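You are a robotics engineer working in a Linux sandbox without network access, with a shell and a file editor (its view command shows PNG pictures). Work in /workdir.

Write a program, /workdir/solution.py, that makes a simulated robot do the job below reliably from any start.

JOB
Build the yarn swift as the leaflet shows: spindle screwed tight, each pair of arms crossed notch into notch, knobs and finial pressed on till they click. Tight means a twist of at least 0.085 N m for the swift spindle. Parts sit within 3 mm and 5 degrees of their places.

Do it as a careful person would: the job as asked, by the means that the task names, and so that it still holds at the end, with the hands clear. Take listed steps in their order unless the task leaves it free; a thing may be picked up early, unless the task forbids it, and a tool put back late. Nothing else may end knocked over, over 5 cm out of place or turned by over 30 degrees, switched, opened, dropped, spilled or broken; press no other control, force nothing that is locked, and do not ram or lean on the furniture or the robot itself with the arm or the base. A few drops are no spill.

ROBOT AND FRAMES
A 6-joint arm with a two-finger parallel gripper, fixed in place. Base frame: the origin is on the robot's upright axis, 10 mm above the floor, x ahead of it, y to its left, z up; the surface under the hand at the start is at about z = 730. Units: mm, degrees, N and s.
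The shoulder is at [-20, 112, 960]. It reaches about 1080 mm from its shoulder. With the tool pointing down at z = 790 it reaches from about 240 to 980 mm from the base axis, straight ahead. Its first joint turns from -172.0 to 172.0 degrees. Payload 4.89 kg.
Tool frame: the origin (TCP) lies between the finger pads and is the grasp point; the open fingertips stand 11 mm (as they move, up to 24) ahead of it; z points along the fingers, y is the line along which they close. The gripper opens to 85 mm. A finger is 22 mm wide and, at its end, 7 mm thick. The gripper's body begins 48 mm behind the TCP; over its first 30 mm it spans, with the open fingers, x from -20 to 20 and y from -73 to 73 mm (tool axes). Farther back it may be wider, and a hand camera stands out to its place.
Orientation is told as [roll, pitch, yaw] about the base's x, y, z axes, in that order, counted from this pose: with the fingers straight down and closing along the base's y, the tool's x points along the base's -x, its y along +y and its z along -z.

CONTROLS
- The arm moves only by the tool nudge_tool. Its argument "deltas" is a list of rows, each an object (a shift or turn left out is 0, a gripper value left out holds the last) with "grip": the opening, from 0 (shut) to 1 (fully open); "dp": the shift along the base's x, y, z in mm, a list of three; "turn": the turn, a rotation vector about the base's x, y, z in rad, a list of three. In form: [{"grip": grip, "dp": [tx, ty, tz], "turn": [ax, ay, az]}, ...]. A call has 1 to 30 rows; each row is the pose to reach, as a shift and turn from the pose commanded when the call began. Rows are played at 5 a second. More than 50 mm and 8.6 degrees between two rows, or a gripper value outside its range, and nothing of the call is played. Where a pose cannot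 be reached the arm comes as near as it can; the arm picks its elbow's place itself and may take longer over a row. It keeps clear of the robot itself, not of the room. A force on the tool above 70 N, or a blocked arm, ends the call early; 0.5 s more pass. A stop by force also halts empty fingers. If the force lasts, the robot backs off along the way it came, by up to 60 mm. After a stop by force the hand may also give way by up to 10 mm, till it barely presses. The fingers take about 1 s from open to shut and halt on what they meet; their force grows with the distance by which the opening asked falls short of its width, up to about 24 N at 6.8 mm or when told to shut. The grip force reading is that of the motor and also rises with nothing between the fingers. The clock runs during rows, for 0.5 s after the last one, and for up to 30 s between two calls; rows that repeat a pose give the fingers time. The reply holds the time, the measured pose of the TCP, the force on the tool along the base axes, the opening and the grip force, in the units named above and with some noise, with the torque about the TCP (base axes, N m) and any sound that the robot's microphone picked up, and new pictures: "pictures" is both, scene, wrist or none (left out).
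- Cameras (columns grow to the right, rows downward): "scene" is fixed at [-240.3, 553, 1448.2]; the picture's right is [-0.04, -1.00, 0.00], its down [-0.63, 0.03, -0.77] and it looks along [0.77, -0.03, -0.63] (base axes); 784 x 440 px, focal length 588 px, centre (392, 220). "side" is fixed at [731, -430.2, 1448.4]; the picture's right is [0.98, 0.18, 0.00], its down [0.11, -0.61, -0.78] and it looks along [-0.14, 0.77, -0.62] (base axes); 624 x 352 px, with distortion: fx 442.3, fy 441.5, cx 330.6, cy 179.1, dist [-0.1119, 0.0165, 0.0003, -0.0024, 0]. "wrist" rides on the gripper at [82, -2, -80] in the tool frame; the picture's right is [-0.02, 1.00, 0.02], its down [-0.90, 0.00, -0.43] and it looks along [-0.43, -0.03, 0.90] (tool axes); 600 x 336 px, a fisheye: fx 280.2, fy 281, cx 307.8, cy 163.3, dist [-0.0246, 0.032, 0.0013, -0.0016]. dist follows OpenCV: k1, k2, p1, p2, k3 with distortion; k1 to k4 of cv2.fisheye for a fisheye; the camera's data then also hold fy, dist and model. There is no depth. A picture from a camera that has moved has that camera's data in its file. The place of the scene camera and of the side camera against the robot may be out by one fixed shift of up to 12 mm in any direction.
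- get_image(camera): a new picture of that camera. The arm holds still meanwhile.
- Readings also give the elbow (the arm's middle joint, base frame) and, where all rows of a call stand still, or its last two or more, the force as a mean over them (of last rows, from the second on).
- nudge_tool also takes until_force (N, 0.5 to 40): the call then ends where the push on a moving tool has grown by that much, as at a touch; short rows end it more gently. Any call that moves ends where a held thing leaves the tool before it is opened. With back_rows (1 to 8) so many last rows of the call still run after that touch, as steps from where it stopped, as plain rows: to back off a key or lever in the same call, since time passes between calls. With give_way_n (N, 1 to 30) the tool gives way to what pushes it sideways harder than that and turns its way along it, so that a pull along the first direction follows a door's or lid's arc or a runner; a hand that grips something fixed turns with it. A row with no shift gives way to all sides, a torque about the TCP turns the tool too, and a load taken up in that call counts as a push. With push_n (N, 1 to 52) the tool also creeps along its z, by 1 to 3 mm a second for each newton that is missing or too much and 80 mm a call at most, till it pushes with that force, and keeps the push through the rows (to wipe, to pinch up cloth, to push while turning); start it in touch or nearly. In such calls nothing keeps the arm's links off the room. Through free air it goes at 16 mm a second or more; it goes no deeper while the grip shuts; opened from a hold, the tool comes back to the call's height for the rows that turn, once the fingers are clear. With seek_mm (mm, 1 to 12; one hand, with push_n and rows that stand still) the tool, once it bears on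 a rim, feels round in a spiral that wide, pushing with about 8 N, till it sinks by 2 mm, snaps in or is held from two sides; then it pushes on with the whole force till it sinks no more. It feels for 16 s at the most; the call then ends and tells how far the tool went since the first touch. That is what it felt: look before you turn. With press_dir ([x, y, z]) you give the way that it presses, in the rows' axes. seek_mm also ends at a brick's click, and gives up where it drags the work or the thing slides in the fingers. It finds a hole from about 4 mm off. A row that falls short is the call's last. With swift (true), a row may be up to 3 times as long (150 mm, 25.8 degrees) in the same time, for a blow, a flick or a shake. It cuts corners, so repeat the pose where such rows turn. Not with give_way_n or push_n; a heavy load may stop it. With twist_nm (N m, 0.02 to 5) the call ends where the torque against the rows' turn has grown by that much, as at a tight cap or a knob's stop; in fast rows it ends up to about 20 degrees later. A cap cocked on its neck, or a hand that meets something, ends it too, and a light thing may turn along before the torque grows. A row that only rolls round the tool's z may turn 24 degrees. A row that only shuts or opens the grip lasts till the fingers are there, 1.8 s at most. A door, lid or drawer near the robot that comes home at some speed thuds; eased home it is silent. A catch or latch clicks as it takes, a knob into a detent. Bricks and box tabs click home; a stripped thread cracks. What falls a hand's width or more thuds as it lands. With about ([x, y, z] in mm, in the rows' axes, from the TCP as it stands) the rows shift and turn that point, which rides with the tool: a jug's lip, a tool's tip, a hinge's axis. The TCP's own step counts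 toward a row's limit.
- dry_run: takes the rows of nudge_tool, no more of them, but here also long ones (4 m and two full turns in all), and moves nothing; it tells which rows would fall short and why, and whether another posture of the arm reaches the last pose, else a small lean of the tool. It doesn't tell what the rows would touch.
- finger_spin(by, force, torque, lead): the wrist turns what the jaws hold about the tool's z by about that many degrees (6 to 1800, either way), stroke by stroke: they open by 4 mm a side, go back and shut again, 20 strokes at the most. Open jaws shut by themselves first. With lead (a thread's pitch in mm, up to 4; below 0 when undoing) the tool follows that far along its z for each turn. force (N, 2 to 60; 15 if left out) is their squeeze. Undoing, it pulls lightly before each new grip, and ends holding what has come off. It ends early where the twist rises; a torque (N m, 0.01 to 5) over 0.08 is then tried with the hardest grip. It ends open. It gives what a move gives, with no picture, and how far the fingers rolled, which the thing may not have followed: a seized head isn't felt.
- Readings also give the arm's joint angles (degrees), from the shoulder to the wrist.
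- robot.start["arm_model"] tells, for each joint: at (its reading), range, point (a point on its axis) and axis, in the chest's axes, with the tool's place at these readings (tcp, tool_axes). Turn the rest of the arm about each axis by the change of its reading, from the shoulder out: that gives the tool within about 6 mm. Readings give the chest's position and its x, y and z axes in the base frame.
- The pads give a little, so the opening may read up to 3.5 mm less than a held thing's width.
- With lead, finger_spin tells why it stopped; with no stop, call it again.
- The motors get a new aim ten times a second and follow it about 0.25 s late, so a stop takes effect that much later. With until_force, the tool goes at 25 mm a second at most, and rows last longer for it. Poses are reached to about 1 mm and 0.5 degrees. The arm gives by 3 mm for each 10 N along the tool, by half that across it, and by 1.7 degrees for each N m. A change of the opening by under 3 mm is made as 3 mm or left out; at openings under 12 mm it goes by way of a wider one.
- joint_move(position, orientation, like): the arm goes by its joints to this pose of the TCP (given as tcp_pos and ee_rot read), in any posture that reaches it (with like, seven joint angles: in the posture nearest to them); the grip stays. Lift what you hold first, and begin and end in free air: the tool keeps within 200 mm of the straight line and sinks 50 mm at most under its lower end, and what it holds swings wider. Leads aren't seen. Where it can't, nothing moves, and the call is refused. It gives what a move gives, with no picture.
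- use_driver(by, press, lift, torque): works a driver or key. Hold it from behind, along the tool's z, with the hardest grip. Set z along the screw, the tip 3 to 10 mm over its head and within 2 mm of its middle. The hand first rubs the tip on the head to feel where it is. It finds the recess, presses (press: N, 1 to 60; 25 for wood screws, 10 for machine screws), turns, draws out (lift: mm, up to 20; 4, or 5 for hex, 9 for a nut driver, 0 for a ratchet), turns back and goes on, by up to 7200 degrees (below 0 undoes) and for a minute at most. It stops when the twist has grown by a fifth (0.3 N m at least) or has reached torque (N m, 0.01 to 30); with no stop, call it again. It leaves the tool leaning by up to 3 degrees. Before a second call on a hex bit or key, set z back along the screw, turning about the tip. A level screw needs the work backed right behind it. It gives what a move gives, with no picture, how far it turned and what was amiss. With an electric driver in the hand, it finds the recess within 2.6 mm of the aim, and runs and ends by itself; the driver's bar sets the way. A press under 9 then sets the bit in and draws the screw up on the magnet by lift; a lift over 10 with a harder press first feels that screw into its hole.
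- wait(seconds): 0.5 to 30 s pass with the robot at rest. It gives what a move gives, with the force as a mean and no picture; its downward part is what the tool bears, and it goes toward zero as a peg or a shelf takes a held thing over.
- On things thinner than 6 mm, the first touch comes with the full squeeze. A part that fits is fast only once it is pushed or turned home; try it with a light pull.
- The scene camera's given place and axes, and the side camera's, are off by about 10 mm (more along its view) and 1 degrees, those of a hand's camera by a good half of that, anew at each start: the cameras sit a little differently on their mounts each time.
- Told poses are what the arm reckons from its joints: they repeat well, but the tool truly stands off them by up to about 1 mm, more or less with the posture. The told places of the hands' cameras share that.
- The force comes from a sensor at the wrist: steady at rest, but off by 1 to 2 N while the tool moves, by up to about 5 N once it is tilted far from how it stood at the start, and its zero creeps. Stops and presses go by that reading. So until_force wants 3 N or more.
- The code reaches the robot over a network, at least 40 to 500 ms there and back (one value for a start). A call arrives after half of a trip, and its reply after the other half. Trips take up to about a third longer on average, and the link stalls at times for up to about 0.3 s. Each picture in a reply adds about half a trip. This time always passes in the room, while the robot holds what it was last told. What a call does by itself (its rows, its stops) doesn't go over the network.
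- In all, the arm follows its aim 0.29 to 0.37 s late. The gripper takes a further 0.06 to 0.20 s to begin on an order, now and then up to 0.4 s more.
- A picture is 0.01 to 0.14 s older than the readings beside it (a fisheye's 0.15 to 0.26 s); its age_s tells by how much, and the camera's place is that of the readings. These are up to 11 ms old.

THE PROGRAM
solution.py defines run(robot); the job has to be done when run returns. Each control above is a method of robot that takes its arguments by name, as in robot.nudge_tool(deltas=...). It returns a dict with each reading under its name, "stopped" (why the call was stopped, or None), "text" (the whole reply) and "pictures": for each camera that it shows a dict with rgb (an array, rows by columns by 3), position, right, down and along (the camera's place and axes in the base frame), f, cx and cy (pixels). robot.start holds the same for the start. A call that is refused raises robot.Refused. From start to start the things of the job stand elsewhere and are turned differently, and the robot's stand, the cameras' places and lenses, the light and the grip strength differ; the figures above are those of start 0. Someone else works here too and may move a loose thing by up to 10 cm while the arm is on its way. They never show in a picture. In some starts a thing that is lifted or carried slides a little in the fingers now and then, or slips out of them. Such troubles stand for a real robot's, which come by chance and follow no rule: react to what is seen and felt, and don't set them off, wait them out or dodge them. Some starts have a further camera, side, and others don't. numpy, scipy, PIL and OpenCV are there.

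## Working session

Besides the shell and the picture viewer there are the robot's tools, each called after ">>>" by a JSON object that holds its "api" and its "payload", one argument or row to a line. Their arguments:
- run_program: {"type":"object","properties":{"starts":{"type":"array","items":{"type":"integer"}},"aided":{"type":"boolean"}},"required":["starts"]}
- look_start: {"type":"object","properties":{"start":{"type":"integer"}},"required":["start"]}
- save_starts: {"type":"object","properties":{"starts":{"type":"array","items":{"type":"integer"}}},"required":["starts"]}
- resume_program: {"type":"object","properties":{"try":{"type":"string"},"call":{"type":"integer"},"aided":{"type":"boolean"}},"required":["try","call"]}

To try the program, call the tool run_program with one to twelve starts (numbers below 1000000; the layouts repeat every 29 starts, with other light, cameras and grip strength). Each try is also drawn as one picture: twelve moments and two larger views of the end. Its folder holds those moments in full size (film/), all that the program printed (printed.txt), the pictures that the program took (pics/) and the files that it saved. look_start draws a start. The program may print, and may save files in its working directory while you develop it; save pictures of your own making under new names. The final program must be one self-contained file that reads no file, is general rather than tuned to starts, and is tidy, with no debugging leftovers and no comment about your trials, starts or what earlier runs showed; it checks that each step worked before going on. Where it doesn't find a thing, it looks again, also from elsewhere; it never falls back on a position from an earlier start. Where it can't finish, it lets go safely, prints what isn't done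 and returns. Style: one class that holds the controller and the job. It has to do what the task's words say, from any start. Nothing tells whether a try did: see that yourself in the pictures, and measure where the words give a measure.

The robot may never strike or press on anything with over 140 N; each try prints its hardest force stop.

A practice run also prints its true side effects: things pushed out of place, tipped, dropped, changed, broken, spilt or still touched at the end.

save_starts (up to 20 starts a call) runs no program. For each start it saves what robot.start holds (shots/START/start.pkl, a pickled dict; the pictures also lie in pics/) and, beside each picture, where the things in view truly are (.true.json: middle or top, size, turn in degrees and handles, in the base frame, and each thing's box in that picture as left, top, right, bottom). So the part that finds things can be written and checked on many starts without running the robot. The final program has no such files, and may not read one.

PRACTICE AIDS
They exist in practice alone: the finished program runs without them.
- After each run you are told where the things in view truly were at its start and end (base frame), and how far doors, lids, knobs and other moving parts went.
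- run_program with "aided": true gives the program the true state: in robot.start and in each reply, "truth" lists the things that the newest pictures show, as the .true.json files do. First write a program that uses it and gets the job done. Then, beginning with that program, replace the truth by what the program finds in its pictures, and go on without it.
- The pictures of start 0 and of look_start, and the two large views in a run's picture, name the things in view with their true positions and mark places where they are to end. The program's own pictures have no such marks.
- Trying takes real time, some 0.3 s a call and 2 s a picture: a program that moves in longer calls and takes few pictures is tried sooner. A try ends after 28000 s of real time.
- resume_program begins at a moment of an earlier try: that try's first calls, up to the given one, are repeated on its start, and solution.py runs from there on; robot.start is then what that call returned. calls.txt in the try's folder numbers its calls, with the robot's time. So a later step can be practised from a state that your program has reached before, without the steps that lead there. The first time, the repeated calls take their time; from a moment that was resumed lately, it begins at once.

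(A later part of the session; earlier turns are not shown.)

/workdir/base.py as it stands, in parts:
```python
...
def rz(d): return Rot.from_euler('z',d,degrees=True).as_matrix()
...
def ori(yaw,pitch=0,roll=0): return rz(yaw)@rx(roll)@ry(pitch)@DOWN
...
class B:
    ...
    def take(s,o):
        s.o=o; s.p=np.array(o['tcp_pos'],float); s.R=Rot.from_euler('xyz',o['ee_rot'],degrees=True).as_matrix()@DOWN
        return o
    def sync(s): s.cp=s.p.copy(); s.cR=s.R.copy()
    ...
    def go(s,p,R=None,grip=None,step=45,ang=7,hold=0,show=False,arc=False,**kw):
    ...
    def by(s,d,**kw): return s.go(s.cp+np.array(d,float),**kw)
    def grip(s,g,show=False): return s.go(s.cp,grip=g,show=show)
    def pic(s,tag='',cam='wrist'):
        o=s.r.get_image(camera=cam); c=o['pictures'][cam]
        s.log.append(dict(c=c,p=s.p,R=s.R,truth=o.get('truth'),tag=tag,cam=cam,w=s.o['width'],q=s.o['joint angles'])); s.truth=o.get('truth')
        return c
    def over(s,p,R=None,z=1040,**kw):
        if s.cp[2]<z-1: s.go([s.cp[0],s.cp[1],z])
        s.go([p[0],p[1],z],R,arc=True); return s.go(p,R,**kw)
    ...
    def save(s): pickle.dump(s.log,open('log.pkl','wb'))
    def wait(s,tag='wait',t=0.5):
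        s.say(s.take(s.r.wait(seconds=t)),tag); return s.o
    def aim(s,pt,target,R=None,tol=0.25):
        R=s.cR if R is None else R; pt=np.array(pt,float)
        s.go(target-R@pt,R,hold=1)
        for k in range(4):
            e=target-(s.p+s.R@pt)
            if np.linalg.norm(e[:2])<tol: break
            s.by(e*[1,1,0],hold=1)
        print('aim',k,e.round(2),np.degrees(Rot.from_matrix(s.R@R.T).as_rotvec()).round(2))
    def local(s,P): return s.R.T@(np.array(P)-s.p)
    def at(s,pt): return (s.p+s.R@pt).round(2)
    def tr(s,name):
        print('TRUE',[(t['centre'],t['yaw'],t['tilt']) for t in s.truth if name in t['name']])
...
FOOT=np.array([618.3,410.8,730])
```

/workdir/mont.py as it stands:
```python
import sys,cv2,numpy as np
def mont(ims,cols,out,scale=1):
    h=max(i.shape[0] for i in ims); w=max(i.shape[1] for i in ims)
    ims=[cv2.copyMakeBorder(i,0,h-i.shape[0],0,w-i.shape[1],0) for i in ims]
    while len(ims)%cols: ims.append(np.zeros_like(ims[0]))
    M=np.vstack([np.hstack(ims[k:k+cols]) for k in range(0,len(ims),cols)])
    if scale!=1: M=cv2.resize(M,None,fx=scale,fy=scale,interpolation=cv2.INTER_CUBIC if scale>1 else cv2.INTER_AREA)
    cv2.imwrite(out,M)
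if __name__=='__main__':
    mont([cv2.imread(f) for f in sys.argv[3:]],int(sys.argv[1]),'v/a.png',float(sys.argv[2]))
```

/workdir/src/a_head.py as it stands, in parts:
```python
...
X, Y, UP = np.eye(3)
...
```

>>> {"api": "run_program", "payload": {
  "starts": [0],
  "aided": true
}}

```text
start 0: the program ran to its end; ended at 227 s after 52 calls; force stops 0; side effects: none; picture: runs/005_start0/film.png
truly, at the start (base frame, mm): stone foot middle [618.0, 411.0, 754.0], turned 1.0 degrees; bearing ring middle [335.0, 332.0, 734.0], turned 158.0 degrees; cross arm middle [795.0, 362.0, 739.0], turned 49.0 degrees; cross arm middle [802.0, 294.0, 739.0], turned 49.0 degrees; cross arm middle [864.0, 273.0, 739.0], turned 57.0 degrees; cross arm middle [890.0, 157.0, 739.0], turned 28.0 degrees; cane sleeve middle [413.0, 645.0, 781.0], turned 75.0 degrees; cane stave middle [362.0, 447.0, 808.0], turned -44.0 degrees; cane stave middle [401.0, 494.0, 808.0], turned -51.0 degrees; cane stave middle [439.0, 541.0, 808.0], turned 135.0 degrees; cane stave middle [477.0, 588.0, 808.0], turned -180.0 degrees; top collar middle [604.0, 184.0, 736.0], turned 148.0 degrees; swift spindle middle [315.0, 576.0, 743.0], turned 66.0 degrees; stave knob middle [376.0, 698.0, 741.0], turned -54.0 degrees; stave knob middle [449.0, 906.0, 741.0], turned -44.0 degrees; stave knob middle [536.0, 634.0, 741.0], turned 62.0 degrees
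truly, at the end (base frame, mm): stone foot middle [618.0, 411.0, 754.0], turned 1.0 degrees; bearing ring middle [335.0, 332.0, 734.0], turned 158.0 degrees; cross arm middle [795.0, 362.0, 739.0], turned 49.0 degrees; cross arm middle [802.0, 294.0, 739.0], turned 49.0 degrees; cross arm middle [864.0, 273.0, 739.0], turned 57.0 degrees; cross arm middle [890.0, 157.0, 739.0], turned 28.0 degrees; cane sleeve middle [413.0, 645.0, 781.0], turned 75.0 degrees; cane stave middle [362.0, 447.0, 808.0], turned -44.0 degrees; cane stave middle [401.0, 494.0, 808.0], turned -51.0 degrees; cane stave middle [439.0, 541.0, 808.0], turned 135.0 degrees; cane stave middle [477.0, 588.0, 808.0], turned -180.0 degrees; top collar middle [604.0, 184.0, 736.0], turned 148.0 degrees; swift spindle middle [618.0, 411.0, 867.0], turned 76.0 degrees; stave knob middle [376.0, 698.0, 741.0], turned -54.0 degrees; stave knob middle [449.0, 906.0, 741.0], turned -44.0 degrees; stave knob middle [536.0, 634.0, 741.0], turned 62.0 degrees
 [-0.2, -48.8, 29.9] | contact_force: [2.4, -1.0, -3.6] | mean force: [2.55, -0.91, -3.71] | wrist_torque: [0.14, 0.3, 0.33] | width: 14.0 | grasp_force: 23.8
TRUE [([500.0, 250.0, 831.0], -150.0, 0)]
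TRUE [([500.0, 250.0, 831.0], -150.0, 0)]
aim 3 [0.23 0.86 0.  ] [0.07 0.27 0.2 ]
grip time: 50.0 | tcp_pos: [500.3, 249.8, 917.9] | ee_rot: [0.3, 0.2, 30.2] | contact_force: [0.9, -0.5, 0.1] | mean force: [0.78, -0.3, -0.02] | wrist_torque: [0.04, 0.12, 0.01] | width: 14.0 | grasp_force: 23.6
aim 1 [0.07 0.04 0.3 ] [0.16 0.32 0.2 ]
wait time: 55.8 | tcp_pos: [618.3, 410.5, 969.6] | ee_rot: [0.3, 0.2, 30.2] | contact_force: [-0.1, -0.4, -3.6] | mean force: [-0.02, -0.28, -3.64] | wrist_torque: [0.05, -0.01, 0.0] | width: 14.0 | grasp_force: 23.4
TRUE [([618.0, 411.0, 883.0], -150.0, 0)]
down time: 58.9 | tcp_pos: [618.4, 410.9, 961.6] | ee_rot: [0.2, 0.1, 30.2] | contact_force: [0.0, 0.3, -1.8] | wrist_torque: [0.07, 0.0, 0.03] | width: 14.0 | grasp_force: 23.9 | stopped in row 12: the force on the tool changed by as much as was asked; the commanded pose now lies on the row's line, as far along as the tool got
[618.78 411.14 773.7 ]
wait time: 60.0 | tcp_pos: [618.4, 410.8, 961.6] | ee_rot: [0.3, 0.1, 30.2] | contact_force: [0.4, 2.4, -2.4] | mean force: [0.03, 1.71, -2.41] | wrist_torque: [0.06, 0.0, 0.02] | width: 14.0 | grasp_force: 24.1
TRUE [([618.0, 411.0, 875.0], -150.0, 0)]
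spin time: 124.5 | tcp_pos: [618.6, 411.0, 958.6] | ee_rot: [0.0, 0.4, -129.2] | contact_force: [0.5, 0.7, 0.1] | mean force: [0.62, 0.65, 0.05] | wrist_torque: [-0.08, 0.07, 0.02] | width: 22.7 | grasp_force: 0.1 | fingers rolled: 1060.0 | strokes: 7
TRUE [([618.0, 411.0, 871.0], -129.0, 0)]
TRUE [([618.0, 411.0, 754.0], 1.0, 0)]
spin time: 186.7 | tcp_pos: [618.1, 411.0, 956.6] | ee_rot: [0.4, 0.0, -129.1] | contact_force: [1.1, 0.1, -0.2] | mean force: [1.06, 0.22, -0.25] | wrist_torque: [-0.01, 0.15, 0.01] | width: 22.7 | grasp_force: 0.1 | fingers rolled: 900.0 | strokes: 6
TRUE [([618.0, 411.0, 868.0], 52.0, 0)]
TRUE [([618.0, 411.0, 754.0], 1.0, 0)]
spin time: 223.6 | tcp_pos: [618.3, 411.0, 955.3] | ee_rot: [0.2, -0.5, -59.6] | contact_force: [0.8, -0.4, 0.5] | mean force: [1.02, -0.39, 0.38] | wrist_torque: [0.07, 0.11, 0.0] | width: 22.7 | grasp_force: 0.1 | fingers rolled: 303.0 | strokes: 4 | stopped: the twist at the wrist rose to the torque asked for
TRUE [([618.0, 411.0, 867.0], 76.0, 0)]
TRUE [([618.0, 411.0, 754.0], 1.0, 0)]
TRUE [([618.0, 411.0, 867.0], 76.0, 0)]
```

```bash
cd /workdir
head -12 runs/005_start0/printed.txt | cut -c1-220; tail -1 runs/005_start0/calls.txt
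cat base.py > solution.py; cat >> solution.py <<'E'
def run(robot):
    b=B(robot)
    def F(tag):
        o=b.take(robot.wait(seconds=0.5)); print(tag,o['tcp_pos'],o['ee_rot'],o['mean force'],o['wrist_torque'],o['width'])
    def lower(base,z,**kw):
        o=b.by([0,0,z-b.at(base)[2]-2],step=4,until_force=5,**kw); print('at',b.at(base),'want',z); F('F')
    ring=np.array([335.37,332.3,730]); R=ori(20,-40); c=np.array([10,0,21.])
    b.over(ring-R@c+UP*60,R); b.grip(66); b.aim(c,ring+UP*1.8,R); b.grip(0); base=b.local(ring); F('grip')
    b.over(FOOT+UP*250-R@base,R); b.aim(base,FOOT+UP*243,R); F('over'); b.pic('ring'); b.tr('ring')
    lower(base,796); b.grip(66); b.pic(); b.tr('ring'); b.by(rz(20)@[-60,0,20])
    for c,yaw,to,z in (([795.17,361.33,730],49,45,804.1),([801.87,293.81,730],49,-45,804.1)):
        c=np.array(c); R=ori(yaw); g=c-rz(yaw)@[65,0,0]+UP*26
        b.over(g+UP*60,R); b.grip(44); b.aim([0,0,0],g,R); b.grip(0); base=b.local(c); base[1]=0; F('grip')
        R=ori(to); b.over(FOOT+UP*250-R@base,R); b.aim(base,FOOT+UP*243,R); F('over'); b.pic('arm'); b.tr('arm')
        lower(base,z); b.grip(44); b.pic(); b.tr('arm'); b.by([0,0,60])
    c=np.array([413.01,644.72,730]); R=ori(0); g=c+UP*101
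    b.over(g+UP*90,R); b.grip(44); b.aim([0,0,0],g,R); b.grip(0); base=b.local(c); base[1]=0; F('grip')
    b.over(FOOT+UP*250-R@base,R,z=1090); b.aim(base,FOOT+UP*243,R); F('over'); b.pic('sleeve'); b.tr('sleeve')
    lower(base,822.3); b.grip(44); b.pic(); b.tr('sleeve'); b.by([0,0,100]); b.pic(); b.tr('arm')
    for c,h in (([362.27,447.11],45),([400.54,494.07],135),([438.8,541.03],-45),([477.1,588],-135)):
        c=np.array(c+[734.7]); R=ori(50); g=c+UP*117
        b.over(g+UP*70,R,z=1020); b.grip(30); b.aim([0,0,0],g,R); b.grip(0); base=b.local(c); base[1]=0; F('grip')
        b.by([0,0,25],step=5)
        t=FOOT+rz(h)@[121.8*S,0,0]; R=ori(45)
        b.over(t+UP*110-R@base,R,z=1110); b.aim(base,t+UP*97,R); F('over'); b.pic('stave'); b.tr('cane stave')
        lower(base,807.1); b.grip(30); b.by([0,0,100]); b.pic(); b.tr('cane stave'); b.tr('arm')
    b.save()
E
```

```text
aim 3 [ 0.05 -0.05 -0.06] [-0.  -0.   0.1]
grip time: 13.9 | tcp_pos: [303.1, 549.3, 755.7] | ee_rot: [0.0, 45.0, 65.7] | contact_force: [0.4, -0.8, 2.1] | mean force: [0.42, -0.76, 1.89] | wrist_torque: [0.19, -0.06, -0.14] | width: 14.0 | grasp_force: 23.4
wait time: 16.8 | tcp_pos: [303.0, 548.9, 855.0] | ee_rot: [0.0, 44.9, 65.7] | contact_force: [0.6, -0.7, -2.8] | mean force: [0.47, -0.78, -2.98] | wrist_torque: [0.07, 0.02, -0.15] | width: 14.0 | grasp_force: 23.4
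TRUE [([315.0, 576.0, 843.0], 66.0, 94)]
aim 3 [-0.42  0.19  0.11] [-0.05  0.09 -0.1 ]
wait time: 32.0 | tcp_pos: [490.6, 244.8, 806.5] | ee_rot: [0.0, -48.6, 29.9] | contact_force: [1.9, 0.0, -3.8] | mean force: [2.04, 0.13, -3.73] | wrist_torque: [0.06, 0.25, 0.23] | width: 14.0 | grasp_force: 23.8
TRUE [([500.0, 250.0, 837.0], -150.0, 0)]
[499.68 249.99 836.41] [ 2.62618401e-03 -1.41282650e-04  1.00012153e+00]
down time: 34.4 | tcp_pos: [490.9, 245.0, 801.5] | ee_rot: [-0.2, -48.8, 29.9] | contact_force: [2.3, -0.9, -3.3] | wrist_torque: [0.12, 0.29, 0.31] | width: 14.0 | grasp_force: 24.0 | stopped in row 9: the force on the 
[500.03 250.16 730.03]
wait time: 35.5 | tcp_pos: [491.1, 245.0, 801.7] | ee_rot: [-0.2, -48.8, 29.9] | contact_force: [2.4, -1.0, -3.6] | mean force: [2.55, -0.91, -3.71] | wrist_torque: [0.14, 0.3, 0.33] | width: 14.0 | grasp_force: 23.8
TRUE [([500.0, 250.0, 831.0], -150.0, 0)]
52 226.6 s get_image
```

>>> {"api": "resume_program", "payload": {
  "try": "005_start0",
  "call": 51,
  "aided": true
}}

```text
start 0: the program ran to its end; ended at 533 s after 211 calls; force stops 1, the hardest at 88 N; side effects: none; picture: runs/006_start0/film.png
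truly, at the start (base frame, mm): stone foot middle [618.0, 411.0, 754.0], turned 1.0 degrees; bearing ring middle [335.0, 332.0, 734.0], turned 158.0 degrees; cross arm middle [795.0, 362.0, 739.0], turned 49.0 degrees; cross arm middle [802.0, 294.0, 739.0], turned 49.0 degrees; cross arm middle [864.0, 273.0, 739.0], turned 57.0 degrees; cross arm middle [890.0, 157.0, 739.0], turned 28.0 degrees; cane sleeve middle [413.0, 645.0, 781.0], turned 75.0 degrees; cane stave middle [362.0, 447.0, 808.0], turned -44.0 degrees; cane stave middle [401.0, 494.0, 808.0], turned -51.0 degrees; cane stave middle [439.0, 541.0, 808.0], turned 135.0 degrees; cane stave middle [477.0, 588.0, 808.0], turned -180.0 degrees; top collar middle [604.0, 184.0, 736.0], turned 148.0 degrees; swift spindle middle [315.0, 576.0, 743.0], turned 66.0 degrees; stave knob middle [376.0, 698.0, 741.0], turned -54.0 degrees; stave knob middle [449.0, 906.0, 741.0], turned -44.0 degrees; stave knob middle [536.0, 634.0, 741.0], turned 62.0 degrees
truly, at the end (base frame, mm): stone foot middle [618.0, 411.0, 754.0], turned 1.0 degrees; bearing ring middle [618.0, 412.0, 800.0], turned 155.0 degrees; cross arm middle [618.0, 411.0, 813.0], turned 45.0 degrees; cross arm middle [619.0, 411.0, 813.0], turned -45.0 degrees; cross arm middle [864.0, 273.0, 739.0], turned 57.0 degrees; cross arm middle [890.0, 157.0, 739.0], turned 28.0 degrees; cane sleeve middle [618.0, 411.0, 873.0], turned 73.0 degrees; cane stave middle [705.0, 499.0, 880.0], turned -48.0 degrees; cane stave middle [531.0, 498.0, 880.0], turned -56.0 degrees; cane stave middle [706.0, 324.0, 880.0], turned 129.0 degrees; cane stave middle [532.0, 323.0, 880.0], turned 175.0 degrees; top collar middle [604.0, 184.0, 736.0],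 turned 148.0 degrees; swift spindle middle [618.0, 411.0, 867.0], turned 76.0 degrees; stave knob middle [376.0, 698.0, 741.0], turned -54.0 degrees; stave knob middle [449.0, 906.0, 741.0], turned -44.0 degrees; stave knob middle [536.0, 634.0, 741.0], turned 62.0 degrees
.0, 180)]
aim 3 [-0.56 -0.23 -0.3 ] [ 0.23 -0.19 -0.1 ]
grip [400.1, 494.2, 851.9] [0.0, -0.3, 49.9] [1.08, 0.48, 0.55] [-0.01, 0.16, 0.02] 14.8
aim 3 [ 0.24 -0.53 -0.4 ] [0.14 0.   0.1 ]
over [530.9, 497.4, 944.6] [0.1, -0.1, 45.1] [0.25, 0.63, -0.64] [-0.07, 0.05, 0.01] 14.8
TRUE [([706.0, 499.0, 879.0], -48.0, 0), ([531.0, 498.0, 900.0], -56.0, 0), ([439.0, 541.0, 808.0], 135.0, 0), ([477.0, 588.0, 808.0], -180.0, 0)]
at [530.7  497.38 805.4 ] want 807.1
F [531.0, 497.4, 922.8] [0.1, -0.1, 45.1] [0.5, 0.92, -0.05] [-0.09, 0.09, 0.02] 14.8
TRUE [([706.0, 499.0, 879.0], -48.0, 0), ([531.0, 498.0, 879.0], -56.0, 1), ([439.0, 541.0, 808.0], 135.0, 0), ([477.0, 588.0, 808.0], -180.0, 0)]
TRUE [([618.0, 411.0, 813.0], 45.0, 0), ([619.0, 411.0, 813.0], -45.0, 179), ([864.0, 273.0, 739.0], 57.0, 0), ([890.0, 157.0, 739.0], 28.0, 180)]
aim 3 [-0.1   0.53 -0.7 ] [ 0.08 -0.06 -0.2 ]
grip [439.0, 541.6, 852.5] [0.0, -0.1, 49.8] [0.41, 0.54, 0.64] [-0.04, 0.06, 0.01] 15.1
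aim 3 [ 0.46  0.44 -0.6 ] [ 0.07 -0.07 -0.3 ]
over [706.5, 323.7, 945.3] [0.0, -0.1, 44.7] [-0.59, 0.63, -0.24] [-0.08, -0.11, 0.01] 15.1
TRUE [([706.0, 499.0, 879.0], -48.0, 0), ([531.0, 498.0, 879.0], -56.0, 1), ([706.0, 324.0, 901.0], 130.0, 0), ([477.0, 588.0, 808.0], -180.0, 0)]
at [706.4 323.2 804.9] want 807.1
F [706.8, 323.7, 922.6] [0.0, -0.1, 44.7] [0.59, 0.28, 1.08] [-0.07, 0.04, 0.02] 15.1
TRUE [([706.0, 499.0, 879.0], -48.0, 0), ([531.0, 498.0, 880.0], -56.0, 0), ([706.0, 324.0, 880.0], 129.0, 0), ([477.0, 588.0, 808.0], -180.0, 0)]
TRUE [([618.0, 411.0, 813.0], 45.0, 0), ([619.0, 411.0, 813.0], -45.0, 180), ([864.0, 273.0, 739.0], 57.0, 0), ([890.0, 157.0, 739.0], 28.0, 180)]
aim 3 [-0.8  0.3 -0.2] [-0.13 -0.15 -0.4 ]
grip [476.5, 588.7, 852.3] [-0.2, 0.0, 49.6] [0.7, 1.12, 0.27] [-0.16, 0.11, 0.01] 15.1
aim 3 [ 0.49 -0.89 -0.4 ] [0.21 0.07 0.  ]
over [531.9, 323.2, 944.6] [0.2, -0.1, 45.0] [0.65, 0.86, 0.1] [-0.09, 0.08, 0.01] 15.1
TRUE [([706.0, 499.0, 879.0], -48.0, 0), ([531.0, 498.0, 880.0], -56.0, 0), ([706.0, 324.0, 880.0], 129.0, 0), ([532.0, 323.0, 901.0], 175.0, 0)]
at [531.95 323.23 805.8 ] want 807.1
F [532.1, 322.9, 923.3] [0.2, -0.1, 45.0] [0.76, 0.55, 0.94] [-0.07, 0.11, 0.02] 15.1
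TRUE [([705.0, 499.0, 880.0], -48.0, 0), ([531.0, 498.0, 880.0], -56.0, 0), ([706.0, 324.0, 880.0], 129.0, 0), ([532.0, 323.0, 880.0], 175.0, 0)]
TRUE [([618.0, 411.0, 813.0], 45.0, 0), ([619.0, 411.0, 813.0], -45.0, 180), ([864.0, 273.0, 739.0], 57.0, 0), ([890.0, 157.0, 739.0], 28.0, 180)]
```

```bash
cd /workdir; d=$(ls -d runs/* | tail -1); echo $d; cut -c1-170 $d/printed.txt | grep -v "^False"
```

```text
runs/006_start0
aim 3 [ 0.31  0.54 -0.4 ] [ 0.73  1.2  -1.31]
grip [330.8, 330.4, 754.6] [1.5, -39.1, 17.8] [2.02, 0.06, -1.53] [0.09, 0.11, 0.13] 49.6
aim 2 [-0.07  0.18  9.29] [ 0.39  0.98 -1.23]
over [613.7, 409.0, 988.3] [0.9, -39.2, 18.2] [5.32, -0.52, -3.44] [0.21, 0.11, 0.22] 49.3
TRUE [([618.0, 411.0, 968.0], 156.0, 10)]
at [617.35 411.15 795.62] want 796
F [612.6, 409.3, 820.1] [1.0, -39.3, 18.1] [2.16, -0.86, 2.42] [0.16, 0.13, 0.18] 49.3
TRUE [([618.0, 412.0, 800.0], 155.0, 0)]
aim 3 [-0.47  0.57 -7.8 ] [-0.81  0.59 -1.6 ]
grip [751.8, 312.7, 764.3] [-0.1, 1.0, 47.5] [1.06, 0.83, 0.17] [-0.06, 0.12, 0.0] 28.3
aim 3 [-0.62  0.13  0.17] [-0.    0.14  0.1 ]
over [571.5, 364.2, 1005.9] [0.1, 0.1, 45.1] [0.76, 0.0, -0.86] [0.01, 0.14, 0.01] 28.3
TRUE []
at [618.21 411.05 804.16] want 804.1
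F [571.8, 364.4, 837.2] [0.1, -0.2, 45.1] [1.17, 0.17, 2.58] [0.04, 0.13, 0.01] 28.3
TRUE []
aim 3 [0.13 0.85 0.2 ] [ 0.26  0.3  -0.1 ]
grip [759.2, 245.1, 756.1] [0.4, 0.0, 48.9] [0.19, 1.14, 0.9] [-0.12, 0.03, 0.03] 28.3
aim 3 [0.35 0.   0.02] [0.28 0.   0.2 ]
over [572.9, 456.3, 999.0] [0.2, 0.2, -44.8] [-0.11, 0.32, -0.71] [0.01, 0.01, 0.0] 28.3
TRUE [([618.0, 411.0, 813.0], 45.0, 0), ([619.0, 411.0, 982.0], -45.0, 180), ([864.0, 273.0, 739.0], 57.0, 0), ([890.0, 157.0, 739.0], 28.0, 180)]
at [619.15 410.9  812.38] want 804.1
F [573.2, 456.5, 839.1] [0.2, 0.2, -44.8] [0.18, 0.58, -0.73] [-0.04, 0.08, 0.01] 28.3
TRUE [([618.0, 411.0, 813.0], 45.0, 0), ([619.0, 412.0, 813.0], -45.0, 180), ([864.0, 273.0, 739.0], 57.0, 0), ([890.0, 157.0, 739.0], 28.0, 180)]
aim 3 [-0.49  0.12 -0.1 ] [ 0.1 -0.  -0.2]
grip [412.6, 644.6, 831.3] [0.1, 0.0, -0.2] [0.78, -0.18, 0.25] [0.03, 0.1, 0.02] 26.3
aim 3 [-0.41 -0.18 -0.3 ] [ 0.1 -0.  -0.2]
over [617.2, 409.9, 1074.4] [0.1, 0.0, -0.2] [0.19, 0.37, -0.69] [-0.02, 0.02, 0.02] 26.3
TRUE [([617.0, 410.0, 1024.0], 74.0, 0)]
at [618.01 410.88 822.  ] want 822.3
F [617.6, 410.7, 923.3] [0.1, 0.0, -0.2] [0.57, 0.74, 3.83] [-0.09, 0.14, 0.02] 26.0
TRUE [([618.0, 411.0, 873.0], 73.0, 0)]
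TRUE [([618.0, 411.0, 813.0], 45.0, 0), ([619.0, 412.0, 813.0], -45.0, 180), ([864.0, 273.0, 739.0], 57.0, 0), ([890.0, 157.0, 739.0], 28.0, 180)]
aim 3 [-0.13 -0.29 -0.3 ] [ 0.08 -0.06 -0.4 ]
grip [362.4, 446.6, 852.1] [0.0, -0.1, 49.6] [0.92, 0.96, 0.76] [-0.15, 0.1, 0.02] 15.1
aim 3 [ 0.64  0.23 -0.3 ] [-0.07 -0.07 -0.2 ]
over [705.5, 498.3, 944.7] [-0.1, 0.0, 44.8] [0.65, 1.03, -0.1] [-0.12, 0.09, 0.0] 15.1
TRUE [([706.0, 499.0, 900.0], -48.0, 0), ([401.0, 494.0, 808.0], -51.0, 0), ([439.0, 541.0, 808.0], 135.0, 0), ([477.0, 588.0, 808.0], -180.0, 0)]
at [705.71 498.12 805.6 ] want 807.1
F [705.4, 498.1, 923.0] [-0.1, 0.0, 44.8] [0.83, 0.3, 0.56] [0.02, 0.08, 0.03] 15.1
TRUE [([706.0, 499.0, 879.0], -48.0, 0), ([401.0, 494.0, 808.0], -51.0, 0), ([439.0, 541.0, 808.0], 135.0, 0), ([477.0, 588.0, 808.0], -180.0, 0)]
TRUE [([618.0, 411.0, 813.0], 45.0, 0), ([619.0, 412.0, 813.0], -45.0, 180), ([864.0, 273.0, 739.0], 57.0, 0), ([890.0, 157.0, 739.0], 28.0, 180)]
aim 3 [-0.56 -0.23 -0.3 ] [ 0.23 -0.19 -0.1 ]
grip [400.1, 494.2, 851.9] [0.0, -0.3, 49.9] [1.08, 0.48, 0.55] [-0.01, 0.16, 0.02] 14.8
aim 3 [ 0.24 -0.53 -0.4 ] [0.14 0.   0.1 ]
over [530.9, 497.4, 944.6] [0.1, -0.1, 45.1] [0.25, 0.63, -0.64] [-0.07, 0.05, 0.01] 14.8
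TRUE [([706.0, 499.0, 879.0], -48.0, 0), ([531.0, 498.0, 900.0], -56.0, 0), ([439.0, 541.0, 808.0], 135.0, 0), ([477.0, 588.0, 808.0], -180.0, 0)]
at [530.7  497.38 805.4 ] want 807.1
F [531.0, 497.4, 922.8] [0.1, -0.1, 45.1] [0.5, 0.92, -0.05] [-0.09, 0.09, 0.02] 14.8
TRUE [([706.0, 499.0, 879.0], -48.0, 0), ([531.0, 498.0, 879.0], -56.0, 1), ([439.0, 541.0, 808.0], 135.0, 0), ([477.0, 588.0, 808.0], -180.0, 0)]
TRUE [([618.0, 411.0, 813.0], 45.0, 0), ([619.0, 411.0, 813.0], -45.0, 179), ([864.0, 273.0, 739.0], 57.0, 0), ([890.0, 157.0, 739.0], 28.0, 180)]
aim 3 [-0.1   0.53 -0.7 ] [ 0.08 -0.06 -0.2 ]
grip [439.0, 541.6, 852.5] [0.0, -0.1, 49.8] [0.41, 0.54, 0.64] [-0.04, 0.06, 0.01] 15.1
aim 3 [ 0.46  0.44 -0.6 ] [ 0.07 -0.07 -0.3 ]
over [706.5, 323.7, 945.3] [0.0, -0.1, 44.7] [-0.59, 0.63, -0.24] [-0.08, -0.11, 0.01] 15.1
TRUE [([706.0, 499.0, 879.0], -48.0, 0), ([531.0, 498.0, 879.0], -56.0, 1), ([706.0, 324.0, 901.0], 130.0, 0), ([477.0, 588.0, 808.0], -180.0, 0)]
at [706.4 323.2 804.9] want 807.1
F [706.8, 323.7, 922.6] [0.0, -0.1, 44.7] [0.59, 0.28, 1.08] [-0.07, 0.04, 0.02] 15.1
TRUE [([706.0, 499.0, 879.0], -48.0, 0), ([531.0, 498.0, 880.0], -56.0, 0), ([706.0, 324.0, 880.0], 129.0, 0), ([477.0, 588.0, 808.0], -180.0, 0)]
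TRUE [([618.0, 411.0, 813.0], 45.0, 0), ([619.0, 411.0, 813.0], -45.0, 180), ([864.0, 273.0, 739.0], 57.0, 0), ([890.0, 157.0, 739.0], 28.0, 180)]
aim 3 [-0.8  0.3 -0.2] [-0.13 -0.15 -0.4 ]
grip [476.5, 588.7, 852.3] [-0.2, 0.0, 49.6] [0.7, 1.12, 0.27] [-0.16, 0.11, 0.01] 15.1
aim 3 [ 0.49 -0.89 -0.4 ] [0.21 0.07 0.  ]
over [531.9, 323.2, 944.6] [0.2, -0.1, 45.0] [0.65, 0.86, 0.1] [-0.09, 0.08, 0.01] 15.1
TRUE [([706.0, 499.0, 879.0], -48.0, 0), ([531.0, 498.0, 880.0], -56.0, 0), ([706.0, 324.0, 880.0], 129.0, 0), ([532.0, 323.0, 901.0], 175.0, 0)]
at [531.95 323.23 805.8 ] want 807.1
F [532.1, 322.9, 923.3] [0.2, -0.1, 45.0] [0.76, 0.55, 0.94] [-0.07, 0.11, 0.02] 15.1
TRUE [([705.0, 499.0, 880.0], -48.0, 0), ([531.0, 498.0, 880.0], -56.0, 0), ([706.0, 324.0, 880.0], 129.0, 0), ([532.0, 323.0, 880.0], 175.0, 0)]
TRUE [([618.0, 411.0, 813.0], 45.0, 0), ([619.0, 411.0, 813.0], -45.0, 180), ([864.0, 273.0, 739.0], 57.0, 0), ([890.0, 157.0, 739.0], 28.0, 180)]
```

```bash
cd /workdir; d=runs/006_start0; grep -n "^False" $d/printed.txt | cut -c1-420 | head -5; sed -n 52,62p $d/calls.txt | tr '\n' ';'; tail -1 $d/calls.txt; python3 -c "
import pickle
from mont import *
L=pickle.load(open('$d/log.pkl','rb'))
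T=[l for l in L if l['tag']]
L2=pickle.load(open('runs/005_start0/log.pkl','rb'))
mont([l['c']['rgb'][:,130:490,::-1].copy() for l in [L2[1],L2[4]]+T[:5]+[L[-1]]],4,'v/a.png')"
```

```text
9:False time: 277.7 | tcp_pos: [758.3, 314.7, 763.8] | ee_rot: [-0.2, 1.1, 47.4] | contact_force: [0.4, 0.5, 0.2] | wrist_torque: [-0.05, 0.07, 0.01] | width: 44.5 | grasp_force: 0.0 | stops so far: 1, the hardest at 88 N | stopped in row 3: the force on the tool passed its limit at 88 N (the readings are from after the stop); the commanded pose is now the measured one
23:False time: 351.5 | tcp_pos: [573.2, 456.4, 838.7] | ee_rot: [0.2, 0.2, -44.8] | contact_force: [0.2, 0.5, -0.7] | wrist_torque: [0.0, 0.06, 0.01] | width: 28.3 | grasp_force: 23.3 | stops so far: 1, the hardest at 88 N | stopped in row 13: the force on the tool changed by as much as was asked; the commanded pose now lies on the row's line, as far along as the tool got
52 227.5 s nudge_tool;53 231.9 s nudge_tool;54 233.8 s nudge_tool;55 235.2 s nudge_tool;56 236.6 s nudge_tool;57 237.8 s nudge_tool;58 238.9 s nudge_tool;59 240.1 s nudge_tool;60 241.3 s nudge_tool;61 243.4 s nudge_tool;62 244.5 s wait;262 532.9 s get_image
```

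View /workdir/v/a.png

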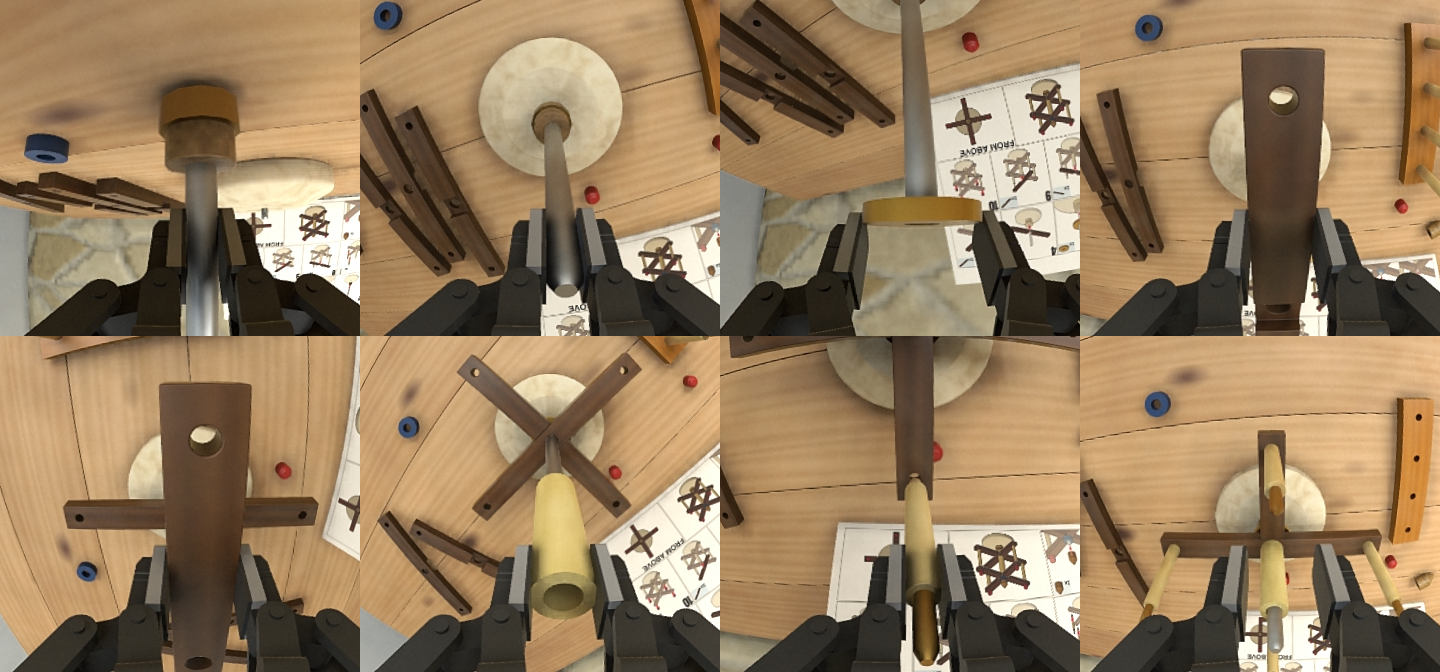

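```bash
cd /workdir
cat base.py > solution.py; cat >> solution.py <<'E'
def run(robot):
    b=B(robot)
    def F(tag):
        o=b.take(robot.wait(seconds=0.5)); print(tag,o['tcp_pos'],o['ee_rot'],o['mean force'],o['wrist_torque'],o['width'])
    F('s'); b.sync()
    b.go([500,300,1050]); print('fast',b.p); F('later'); F('later')
    for d in [0.3]*6+[-0.3]*6+[2,2,-2,-2,0,0]:
        b.by([d,0,0]); print(d,(b.p-b.cp).round(1),b.o['ee_rot'],end='; ')
    print()
    def lower(base,z,**kw):
        o=b.by([0,0,z-b.at(base)[2]-2],step=3,until_force=6,**kw); print('at',b.at(base),'want',z); F('F')
    for c,yaw,to,z in (([864,273,730],57,45,923.5),([890,157,730],28,-45,923.5)):
        c=np.array(c); R=ori(yaw); g=c-rz(yaw)@[35,0,0]+UP*26
        b.over(g+UP*60,R,z=1000); b.grip(44); b.aim([0,0,0],g,R); b.grip(0); base=b.local(c); base[1]=0; F('grip')
        R=ori(to); b.over(FOOT+UP*255-R@base,R,z=1025); b.aim(base,FOOT+UP*243,R); b.pic('arm')
        lower(base,z); b.grip(44); b.by([0,0,60]); b.pic(); b.tr('arm')
    def press(base,n):
        for f in (5,10,15,20,30,40)[:n]:
            o=b.by([0,0,-25],step=1,until_force=f,show='press%d'%f); print('at',b.at(base))
            if 'click' in o['text']: break
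        print(o.keys()); F('F'); b.pic('pressed'); b.tr('knob')
    for c,h in (([376.14,697.64,730],45),([535.96,634.14,730],135)):
        c=np.array(c); R=ori(50); g=c+UP*28
        b.over(g+UP*60,R,z=1020); b.grip(35); b.aim([0,0,0],g,R); b.grip(0); base=b.local(c); base[1]=0; F('grip')
        t=FOOT+rz(h)@[121.8*S,0,0]; R=ori(h+180 if h>90 else h-90)
        b.over(t+UP*260-R@base,R); b.aim(base,t+UP*227,R); b.pic('knob')
        press(base,6); b.grip(35); b.by([0,0,60]); b.pic(); b.tr('knob'); b.tr('arm'); b.tr('foot')
    c=np.array([604.1,183.6,730]); R=ori(0); g=c+UP*25.5
    b.over(g+UP*60,R); b.grip(50); b.aim([0,0,0],g,R); b.grip(0); base=b.local(c); base[1]=0; F('grip')
    b.over(FOOT+UP*250-R@base,R); b.aim(base,FOOT+UP*243,R); b.pic('collar')
    lower(base,941.7); b.grip(50); b.by([0,0,60]); b.pic(); b.tr('collar')
    p0=np.array([525.01,728.45,743.6]); a=np.array([-0.958,0.286,0])
    R=ori(163.4,45); g=p0+a*12; pt=np.array([-3,0,15.])
    b.over(g-R@pt+UP*60,R,z=1020); b.grip(44)
    b.aim(pt,g,R); b.grip(0); F('grip'); base=b.local(p0); base[1]=0
    R=ori(0,-45); b.over(FOOT+UP*260-R@base,R); b.aim(base,FOOT+UP*243,R); b.pic('finial')
    press(base,6); b.grip(44); b.by([0,0,60]); b.pic('end')
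    b.save()
E
```

```text
(no output)
```

>>> {"api": "resume_program", "payload": {
  "try": "006_start0",
  "call": 261,
  "aided": true
}}

```text
start 0: the program ran to its end; ended at 820 s after 174 calls; force stops 1, the hardest at 88 N; side effects: none; picture: runs/007_start0/film.png
truly, at the start (base frame, mm): stone foot middle [618.0, 411.0, 754.0], turned 1.0 degrees; bearing ring middle [335.0, 332.0, 734.0], turned 158.0 degrees; cross arm middle [795.0, 362.0, 739.0], turned 49.0 degrees; cross arm middle [802.0, 294.0, 739.0], turned 49.0 degrees; cross arm middle [864.0, 273.0, 739.0], turned 57.0 degrees; cross arm middle [890.0, 157.0, 739.0], turned 28.0 degrees; cane sleeve middle [413.0, 645.0, 781.0], turned 75.0 degrees; cane stave middle [362.0, 447.0, 808.0], turned -44.0 degrees; cane stave middle [401.0, 494.0, 808.0], turned -51.0 degrees; cane stave middle [439.0, 541.0, 808.0], turned 135.0 degrees; cane stave middle [477.0, 588.0, 808.0], turned -180.0 degrees; top collar middle [604.0, 184.0, 736.0], turned 148.0 degrees; swift spindle middle [315.0, 576.0, 743.0], turned 66.0 degrees; stave knob middle [376.0, 698.0, 741.0], turned -54.0 degrees; stave knob middle [449.0, 906.0, 741.0], turned -44.0 degrees; stave knob middle [536.0, 634.0, 741.0], turned 62.0 degrees
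truly, at the end (base frame, mm): stone foot middle [618.0, 411.0, 754.0], turned 1.0 degrees; bearing ring middle [619.0, 411.0, 800.0], turned 157.0 degrees; cross arm middle [619.0, 411.0, 813.0], turned 48.0 degrees; cross arm middle [619.0, 411.0, 813.0], turned -42.0 degrees; cross arm middle [619.0, 411.0, 932.0], turned 48.0 degrees; cross arm middle [619.0, 411.0, 932.0], turned -42.0 degrees; cane sleeve middle [619.0, 411.0, 873.0], turned 77.0 degrees; cane stave middle [702.0, 501.0, 880.0], turned -52.0 degrees; cane stave middle [528.0, 493.0, 880.0], turned -49.0 degrees; cane stave middle [711.0, 329.0, 880.0], turned 130.0 degrees; cane stave middle [536.0, 320.0, 880.0], turned -178.0 degrees; top collar middle [619.0, 411.0, 947.0], turned 151.0 degrees; swift spindle middle [618.0, 411.0, 867.0], turned 76.0 degrees; stave knob middle [702.0, 501.0, 953.0], turned -151.0 degrees; stave knob middle [449.0, 906.0, 741.0], turned -44.0 degrees; stave knob middle [420.0, 349.0, 739.0], turned -5.0 degrees
.86 957.03]
press10 time: 801.5 | tcp_pos: [607.7, 411.0, 977.8] | ee_rot: [-0.5, -44.9, 0.1] | contact_force: [2.9, -0.5, 1.3] | wrist_torque: [0.14, 0.27, 0.16] | width: 28.3 | grasp_force: 23.4 | stops so far: 1, the hardest at 88 N | stopped in row 7: the force on the tool changed by as much as was asked; the commanded pose now lies on the row's line, as far along as the tool got
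at [618.55 410.82 956.93]
press15 time: 804.0 | tcp_pos: [607.6, 411.1, 977.7] | ee_rot: [-0.5, -44.9, 0.1] | contact_force: [3.2, -0.7, 1.7] | wrist_torque: [0.16, 0.22, 0.17] | width: 28.3 | grasp_force: 24.0 | stops so far: 1, the hardest at 88 N | stopped in row 10: the force on the tool changed by as much as was asked; the commanded pose now lies on the row's line, as far along as the tool got
at [618.45 410.92 956.83]
press20 time: 806.9 | tcp_pos: [607.5, 411.0, 977.6] | ee_rot: [-0.3, -45.2, -0.1] | contact_force: [3.3, -1.1, 2.1] | wrist_torque: [0.18, 0.28, 0.21] | width: 28.3 | grasp_force: 23.7 | stops so far: 1, the hardest at 88 N | stopped in row 11: the force on the tool changed by as much as was asked; the commanded pose now lies on the row's line, as far along as the tool got
at [618.45 410.86 956.79]
press30 time: 810.5 | tcp_pos: [607.3, 411.1, 977.6] | ee_rot: [-0.2, -45.5, -0.2] | contact_force: [2.6, -0.6, 2.7] | wrist_torque: [0.11, 0.25, 0.13] | width: 28.0 | grasp_force: 23.7 | stops so far: 1, the hardest at 88 N | stopped in row 15: the force on the tool changed by as much as was asked; the commanded pose now lies on the row's line, as far along as the tool got
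at [618.36 410.98 956.85]
press40 time: 815.8 | tcp_pos: [607.3, 411.6, 977.4] | ee_rot: [-0.1, -46.5, -0.5] | contact_force: [1.6, -2.9, 4.0] | wrist_torque: [0.07, 0.29, 0.13] | width: 28.0 | grasp_force: 23.8 | stops so far: 1, the hardest at 88 N | stopped in row 24: the force on the tool changed by as much as was asked; the commanded pose now lies on the row's line, as far along as the tool got
at [618.72 411.46 956.84]
dict_keys(['stopped', 'text', 'time', 'tcp_pos', 'ee_rot', 'contact_force', 'wrist_torque', 'width', 'grasp_force', 'joint angles', 'elbow', "joints allow a turn about the tool's z of", 'chest position', 'chest axes', 'stops so far', 'stopped in row 24', 'truth', 'pictures'])
F [607.8, 411.8, 977.4] [0.0, -46.5, -0.6] [2.03, -2.72, 3.89] [0.09, 0.25, 0.14] 28.0
TRUE [([702.0, 502.0, 953.0], -151.0, 0), ([449.0, 906.0, 741.0], -44.0, 0), ([420.0, 349.0, 739.0], -5.0, 88)]
```

```bash
cd /workdir; d=$(ls -d runs/* | tail -1); echo $d; sed -e 's/stops so far: [^|]*|//; s/the force on the tool changed.*got/UF/; s/| ee_rot[^|]*//; s/| wrist_torque[^|]*//' $d/printed.txt | grep -v "^aim" | head -44
```

```text
runs/007_start0
s [531.7, 323.0, 1023.0] [0.2, -0.1, 45.0] [0.54, 0.78, -0.07] [-0.09, 0.06, 0.0] 30.0
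fast [ 500.7  300.3 1049.8]
later [500.7, 300.4, 1049.6] [0.2, -0.1, 45.0] [0.69, 1.03, -0.06] [-0.15, 0.11, 0.0] 30.0
later [500.7, 300.4, 1049.7] [0.2, -0.1, 45.0] [0.7, 1.07, -0.07] [-0.1, 0.09, 0.0] 30.0
0.3 [ 0.4  0.4 -0.4] [0.2, -0.1, 45.0]; 0.3 [ 0.1  0.4 -0.3] [0.2, -0.1, 45.0]; 0.3 [-0.2  0.4 -0.4] [0.2, -0.1, 45.0]; 0.3 [ 0.7  0.3 -0.2] [0.2, -0.1, 45.0]; 0.3 [ 0.4  0.4 -0.1] [0.2, -0.1, 45.0]; 0.3 [ 0.1  0.4 -0.1] [0.2, -0.1, 45.0]; -0.3 [ 0.4  0.4 -0.1] [0.2, -0.1, 45.0]; -0.3 [ 0.7  0.4 -0.1] [0.2, -0.1, 45.0]; -0.3 [ 1.   0.4 -0.1] [0.2, -0.1, 45.0]; -0.3 [ 0.1  0.4 -0.4] [0.2, -0.1, 45.0]; -0.3 [ 0.4  0.3 -0.4] [0.2, -0.1, 45.0]; -0.3 [ 0.7  0.3 -0.4] [0.2, -0.1, 45.0]; 2 [ 0.2  0.4 -0.5] [0.2, -0.1, 45.0]; 2 [ 0.4  0.1 -0.4] [0.2, -0.1, 45.0]; -2 [ 0.4  0.5 -0.3] [0.2, -0.1, 45.0]; -2 [ 0.2 -0.4 -0.2] [0.2, -0.1, 45.0]; 0 [ 0.2 -0.3 -0.1] [0.2, -0.1, 45.0]; 0 [ 0.2 -0.3 -0.1] [0.2, -0.1, 45.0]; 
grip [845.2, 243.5, 756.2] [-0.4, 0.1, 57.1] [0.21, 0.82, 0.34] [-0.06, 0.02, 0.07] 28.3
at [619.   410.64 923.36] want 923.5
F [594.1, 386.0, 949.5] [-0.4, 0.0, 45.0] [1.29, 0.71, 3.06] [0.0, 0.15, 0.03] 28.3
TRUE [([618.0, 411.0, 813.0], 45.0, 0), ([619.0, 411.0, 813.0], -45.0, 180), ([618.0, 411.0, 932.0], 45.0, 0), ([890.0, 157.0, 739.0], 28.0, 180)]
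grip [858.5, 140.5, 756.0] [0.0, -0.1, 27.8] [0.27, 0.64, 0.35] [-0.06, -0.04, 0.04] 28.3
at [618.75 410.83 923.26] want 923.5
F [593.5, 436.0, 949.2] [-0.2, -0.2, -45.0] [0.75, 0.72, 2.77] [-0.1, -0.01, 0.04] 28.3
TRUE [([618.0, 411.0, 813.0], 45.0, 0), ([619.0, 411.0, 813.0], -45.0, 180), ([618.0, 411.0, 932.0], 45.0, 0), ([619.0, 411.0, 932.0], -45.0, 180)]
grip [376.5, 698.4, 757.9] [-0.2, 0.0, 49.9] [0.18, 0.39, 0.18] [-0.03, 0.02, 0.04] 18.8
press5 time: 653.4 | tcp_pos: [705.9, 497.8, 964.9] | contact_force: [0.7, 1.0, 2.5] | width: 18.8 | grasp_force: 23.6 |  stopped in row 24: UF
at [705.26 498.24 937.  ]
press10 time: 656.4 | tcp_pos: [706.4, 497.6, 962.5] | contact_force: [1.6, 1.2, 4.2] | width: 18.8 | grasp_force: 23.8 |  stopped in row 12: UF
at [705.79 498.08 934.6 ]
press15 time: 660.1 | tcp_pos: [706.8, 497.4, 958.9] | contact_force: [0.3, 1.1, 4.2] | width: 18.8 | grasp_force: 23.9 |  stopped in row 15: UF
at [706.19 497.88 931.  ]
press20 time: 663.7 | tcp_pos: [706.9, 497.5, 958.5] | contact_force: [0.4, 0.5, 5.4] | width: 18.8 | grasp_force: 23.8 |  stopped in row 15: UF
at [706.4  497.94 930.6 ]
press30 time: 668.6 | tcp_pos: [707.0, 497.6, 958.6] | contact_force: [0.1, 0.9, 7.4] | width: 18.8 | grasp_force: 24.2 | heard: snap |  stopped in row 21: UF
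at [706.53 498.01 930.69]
press40 time: 674.7 | tcp_pos: [706.9, 497.9, 958.4] | contact_force: [-0.4, 0.4, 7.5] | width: 18.8 | grasp_force: 23.5 |  stopped in row 25: UF
at [706.19 498.27 930.5 ]
dict_keys(['stopped', 'text', 'time', 'tcp_pos', 'ee_rot', 'contact_force', 'wrist_torque', 'width', 'grasp_force', 'joint angles', 'elbow', "joints allow a turn about the tool's z of", 'chest position', 'chest axes', 'stops so far', 'stopped in row 25', 'truth', 'pictures'])
F [706.4, 498.0, 958.7] [-0.3, -0.2, -44.8] [1.17, 1.65, 7.08] [-0.2, 0.02, 0.06] 18.8
TRUE [([706.0, 499.0, 945.0], -152.0, 1), ([449.0, 906.0, 741.0], -44.0, 0), ([536.0, 634.0, 741.0], 62.0, 0)]
TRUE [([705.0, 498.0, 953.0], -152.0, 0), ([449.0, 906.0, 741.0], -44.0, 0), ([536.0, 634.0, 741.0], 62.0, 0)]
TRUE [([618.0, 411.0, 813.0], 45.0, 0), ([618.0, 410.0, 813.0], -45.0, 180), ([618.0, 410.0, 932.0], 45.0, 0), ([618.0, 410.0, 932.0], -45.0, 180)]
TRUE [([618.0, 411.0, 754.0], 1.0, 0)]
grip [536.3, 634.5, 758.8] [0.2, -0.4, 49.5] [0.87, 0.26, 0.53] [0.01, 0.15, 0.02] 18.8
press5 time: 710.1 | tcp_pos: [530.8, 497.4, 975.5] | contact_force: [0.6, 0.0, 3.0] | width: 18.8 | grasp_force: 24.0 |  stopped in row 12: UF
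at [530.42 498.07 946.71]
press10 time: 712.8 | tcp_pos: [531.3, 498.1, 973.1] | contact_force: [0.2, 0.9, 3.8] | width: 18.8 | grasp_force: 23.8 |  stopped in row 11: UF
at [530.96 498.81 944.31]
press15 time: 717.6 | tcp_pos: [531.4, 498.0, 963.5] | contact_force: [0.3, 1.2, 5.9] | width: 18.8 | grasp_force: 23.8 |  stopped in row 21: UF
at [531.06 498.71 934.71]
press20 time: 721.9 | tcp_pos: [531.7, 498.2, 960.7] | contact_force: [1.0, 0.9, 7.5] | width: 18.8 | grasp_force: 23.6 |  stopped in row 18: UF
at [531.39 498.87 931.91]
press30 time: 726.6 | tcp_pos: [531.8, 498.5, 960.5] | contact_force: [-0.4, 2.1, 9.1] | width: 18.8 | grasp_force: 23.4 |  stopped in row 20: UF
at [531.67 499.21 931.7 ]
press40 time: 732.4 | tcp_pos: [532.7, 499.4, 955.8] | contact_force: [-2.0, 2.5, 47.1] | width: 18.8 | grasp_force: 23.4 | stops so far: 1, the hardest at 88 N
```

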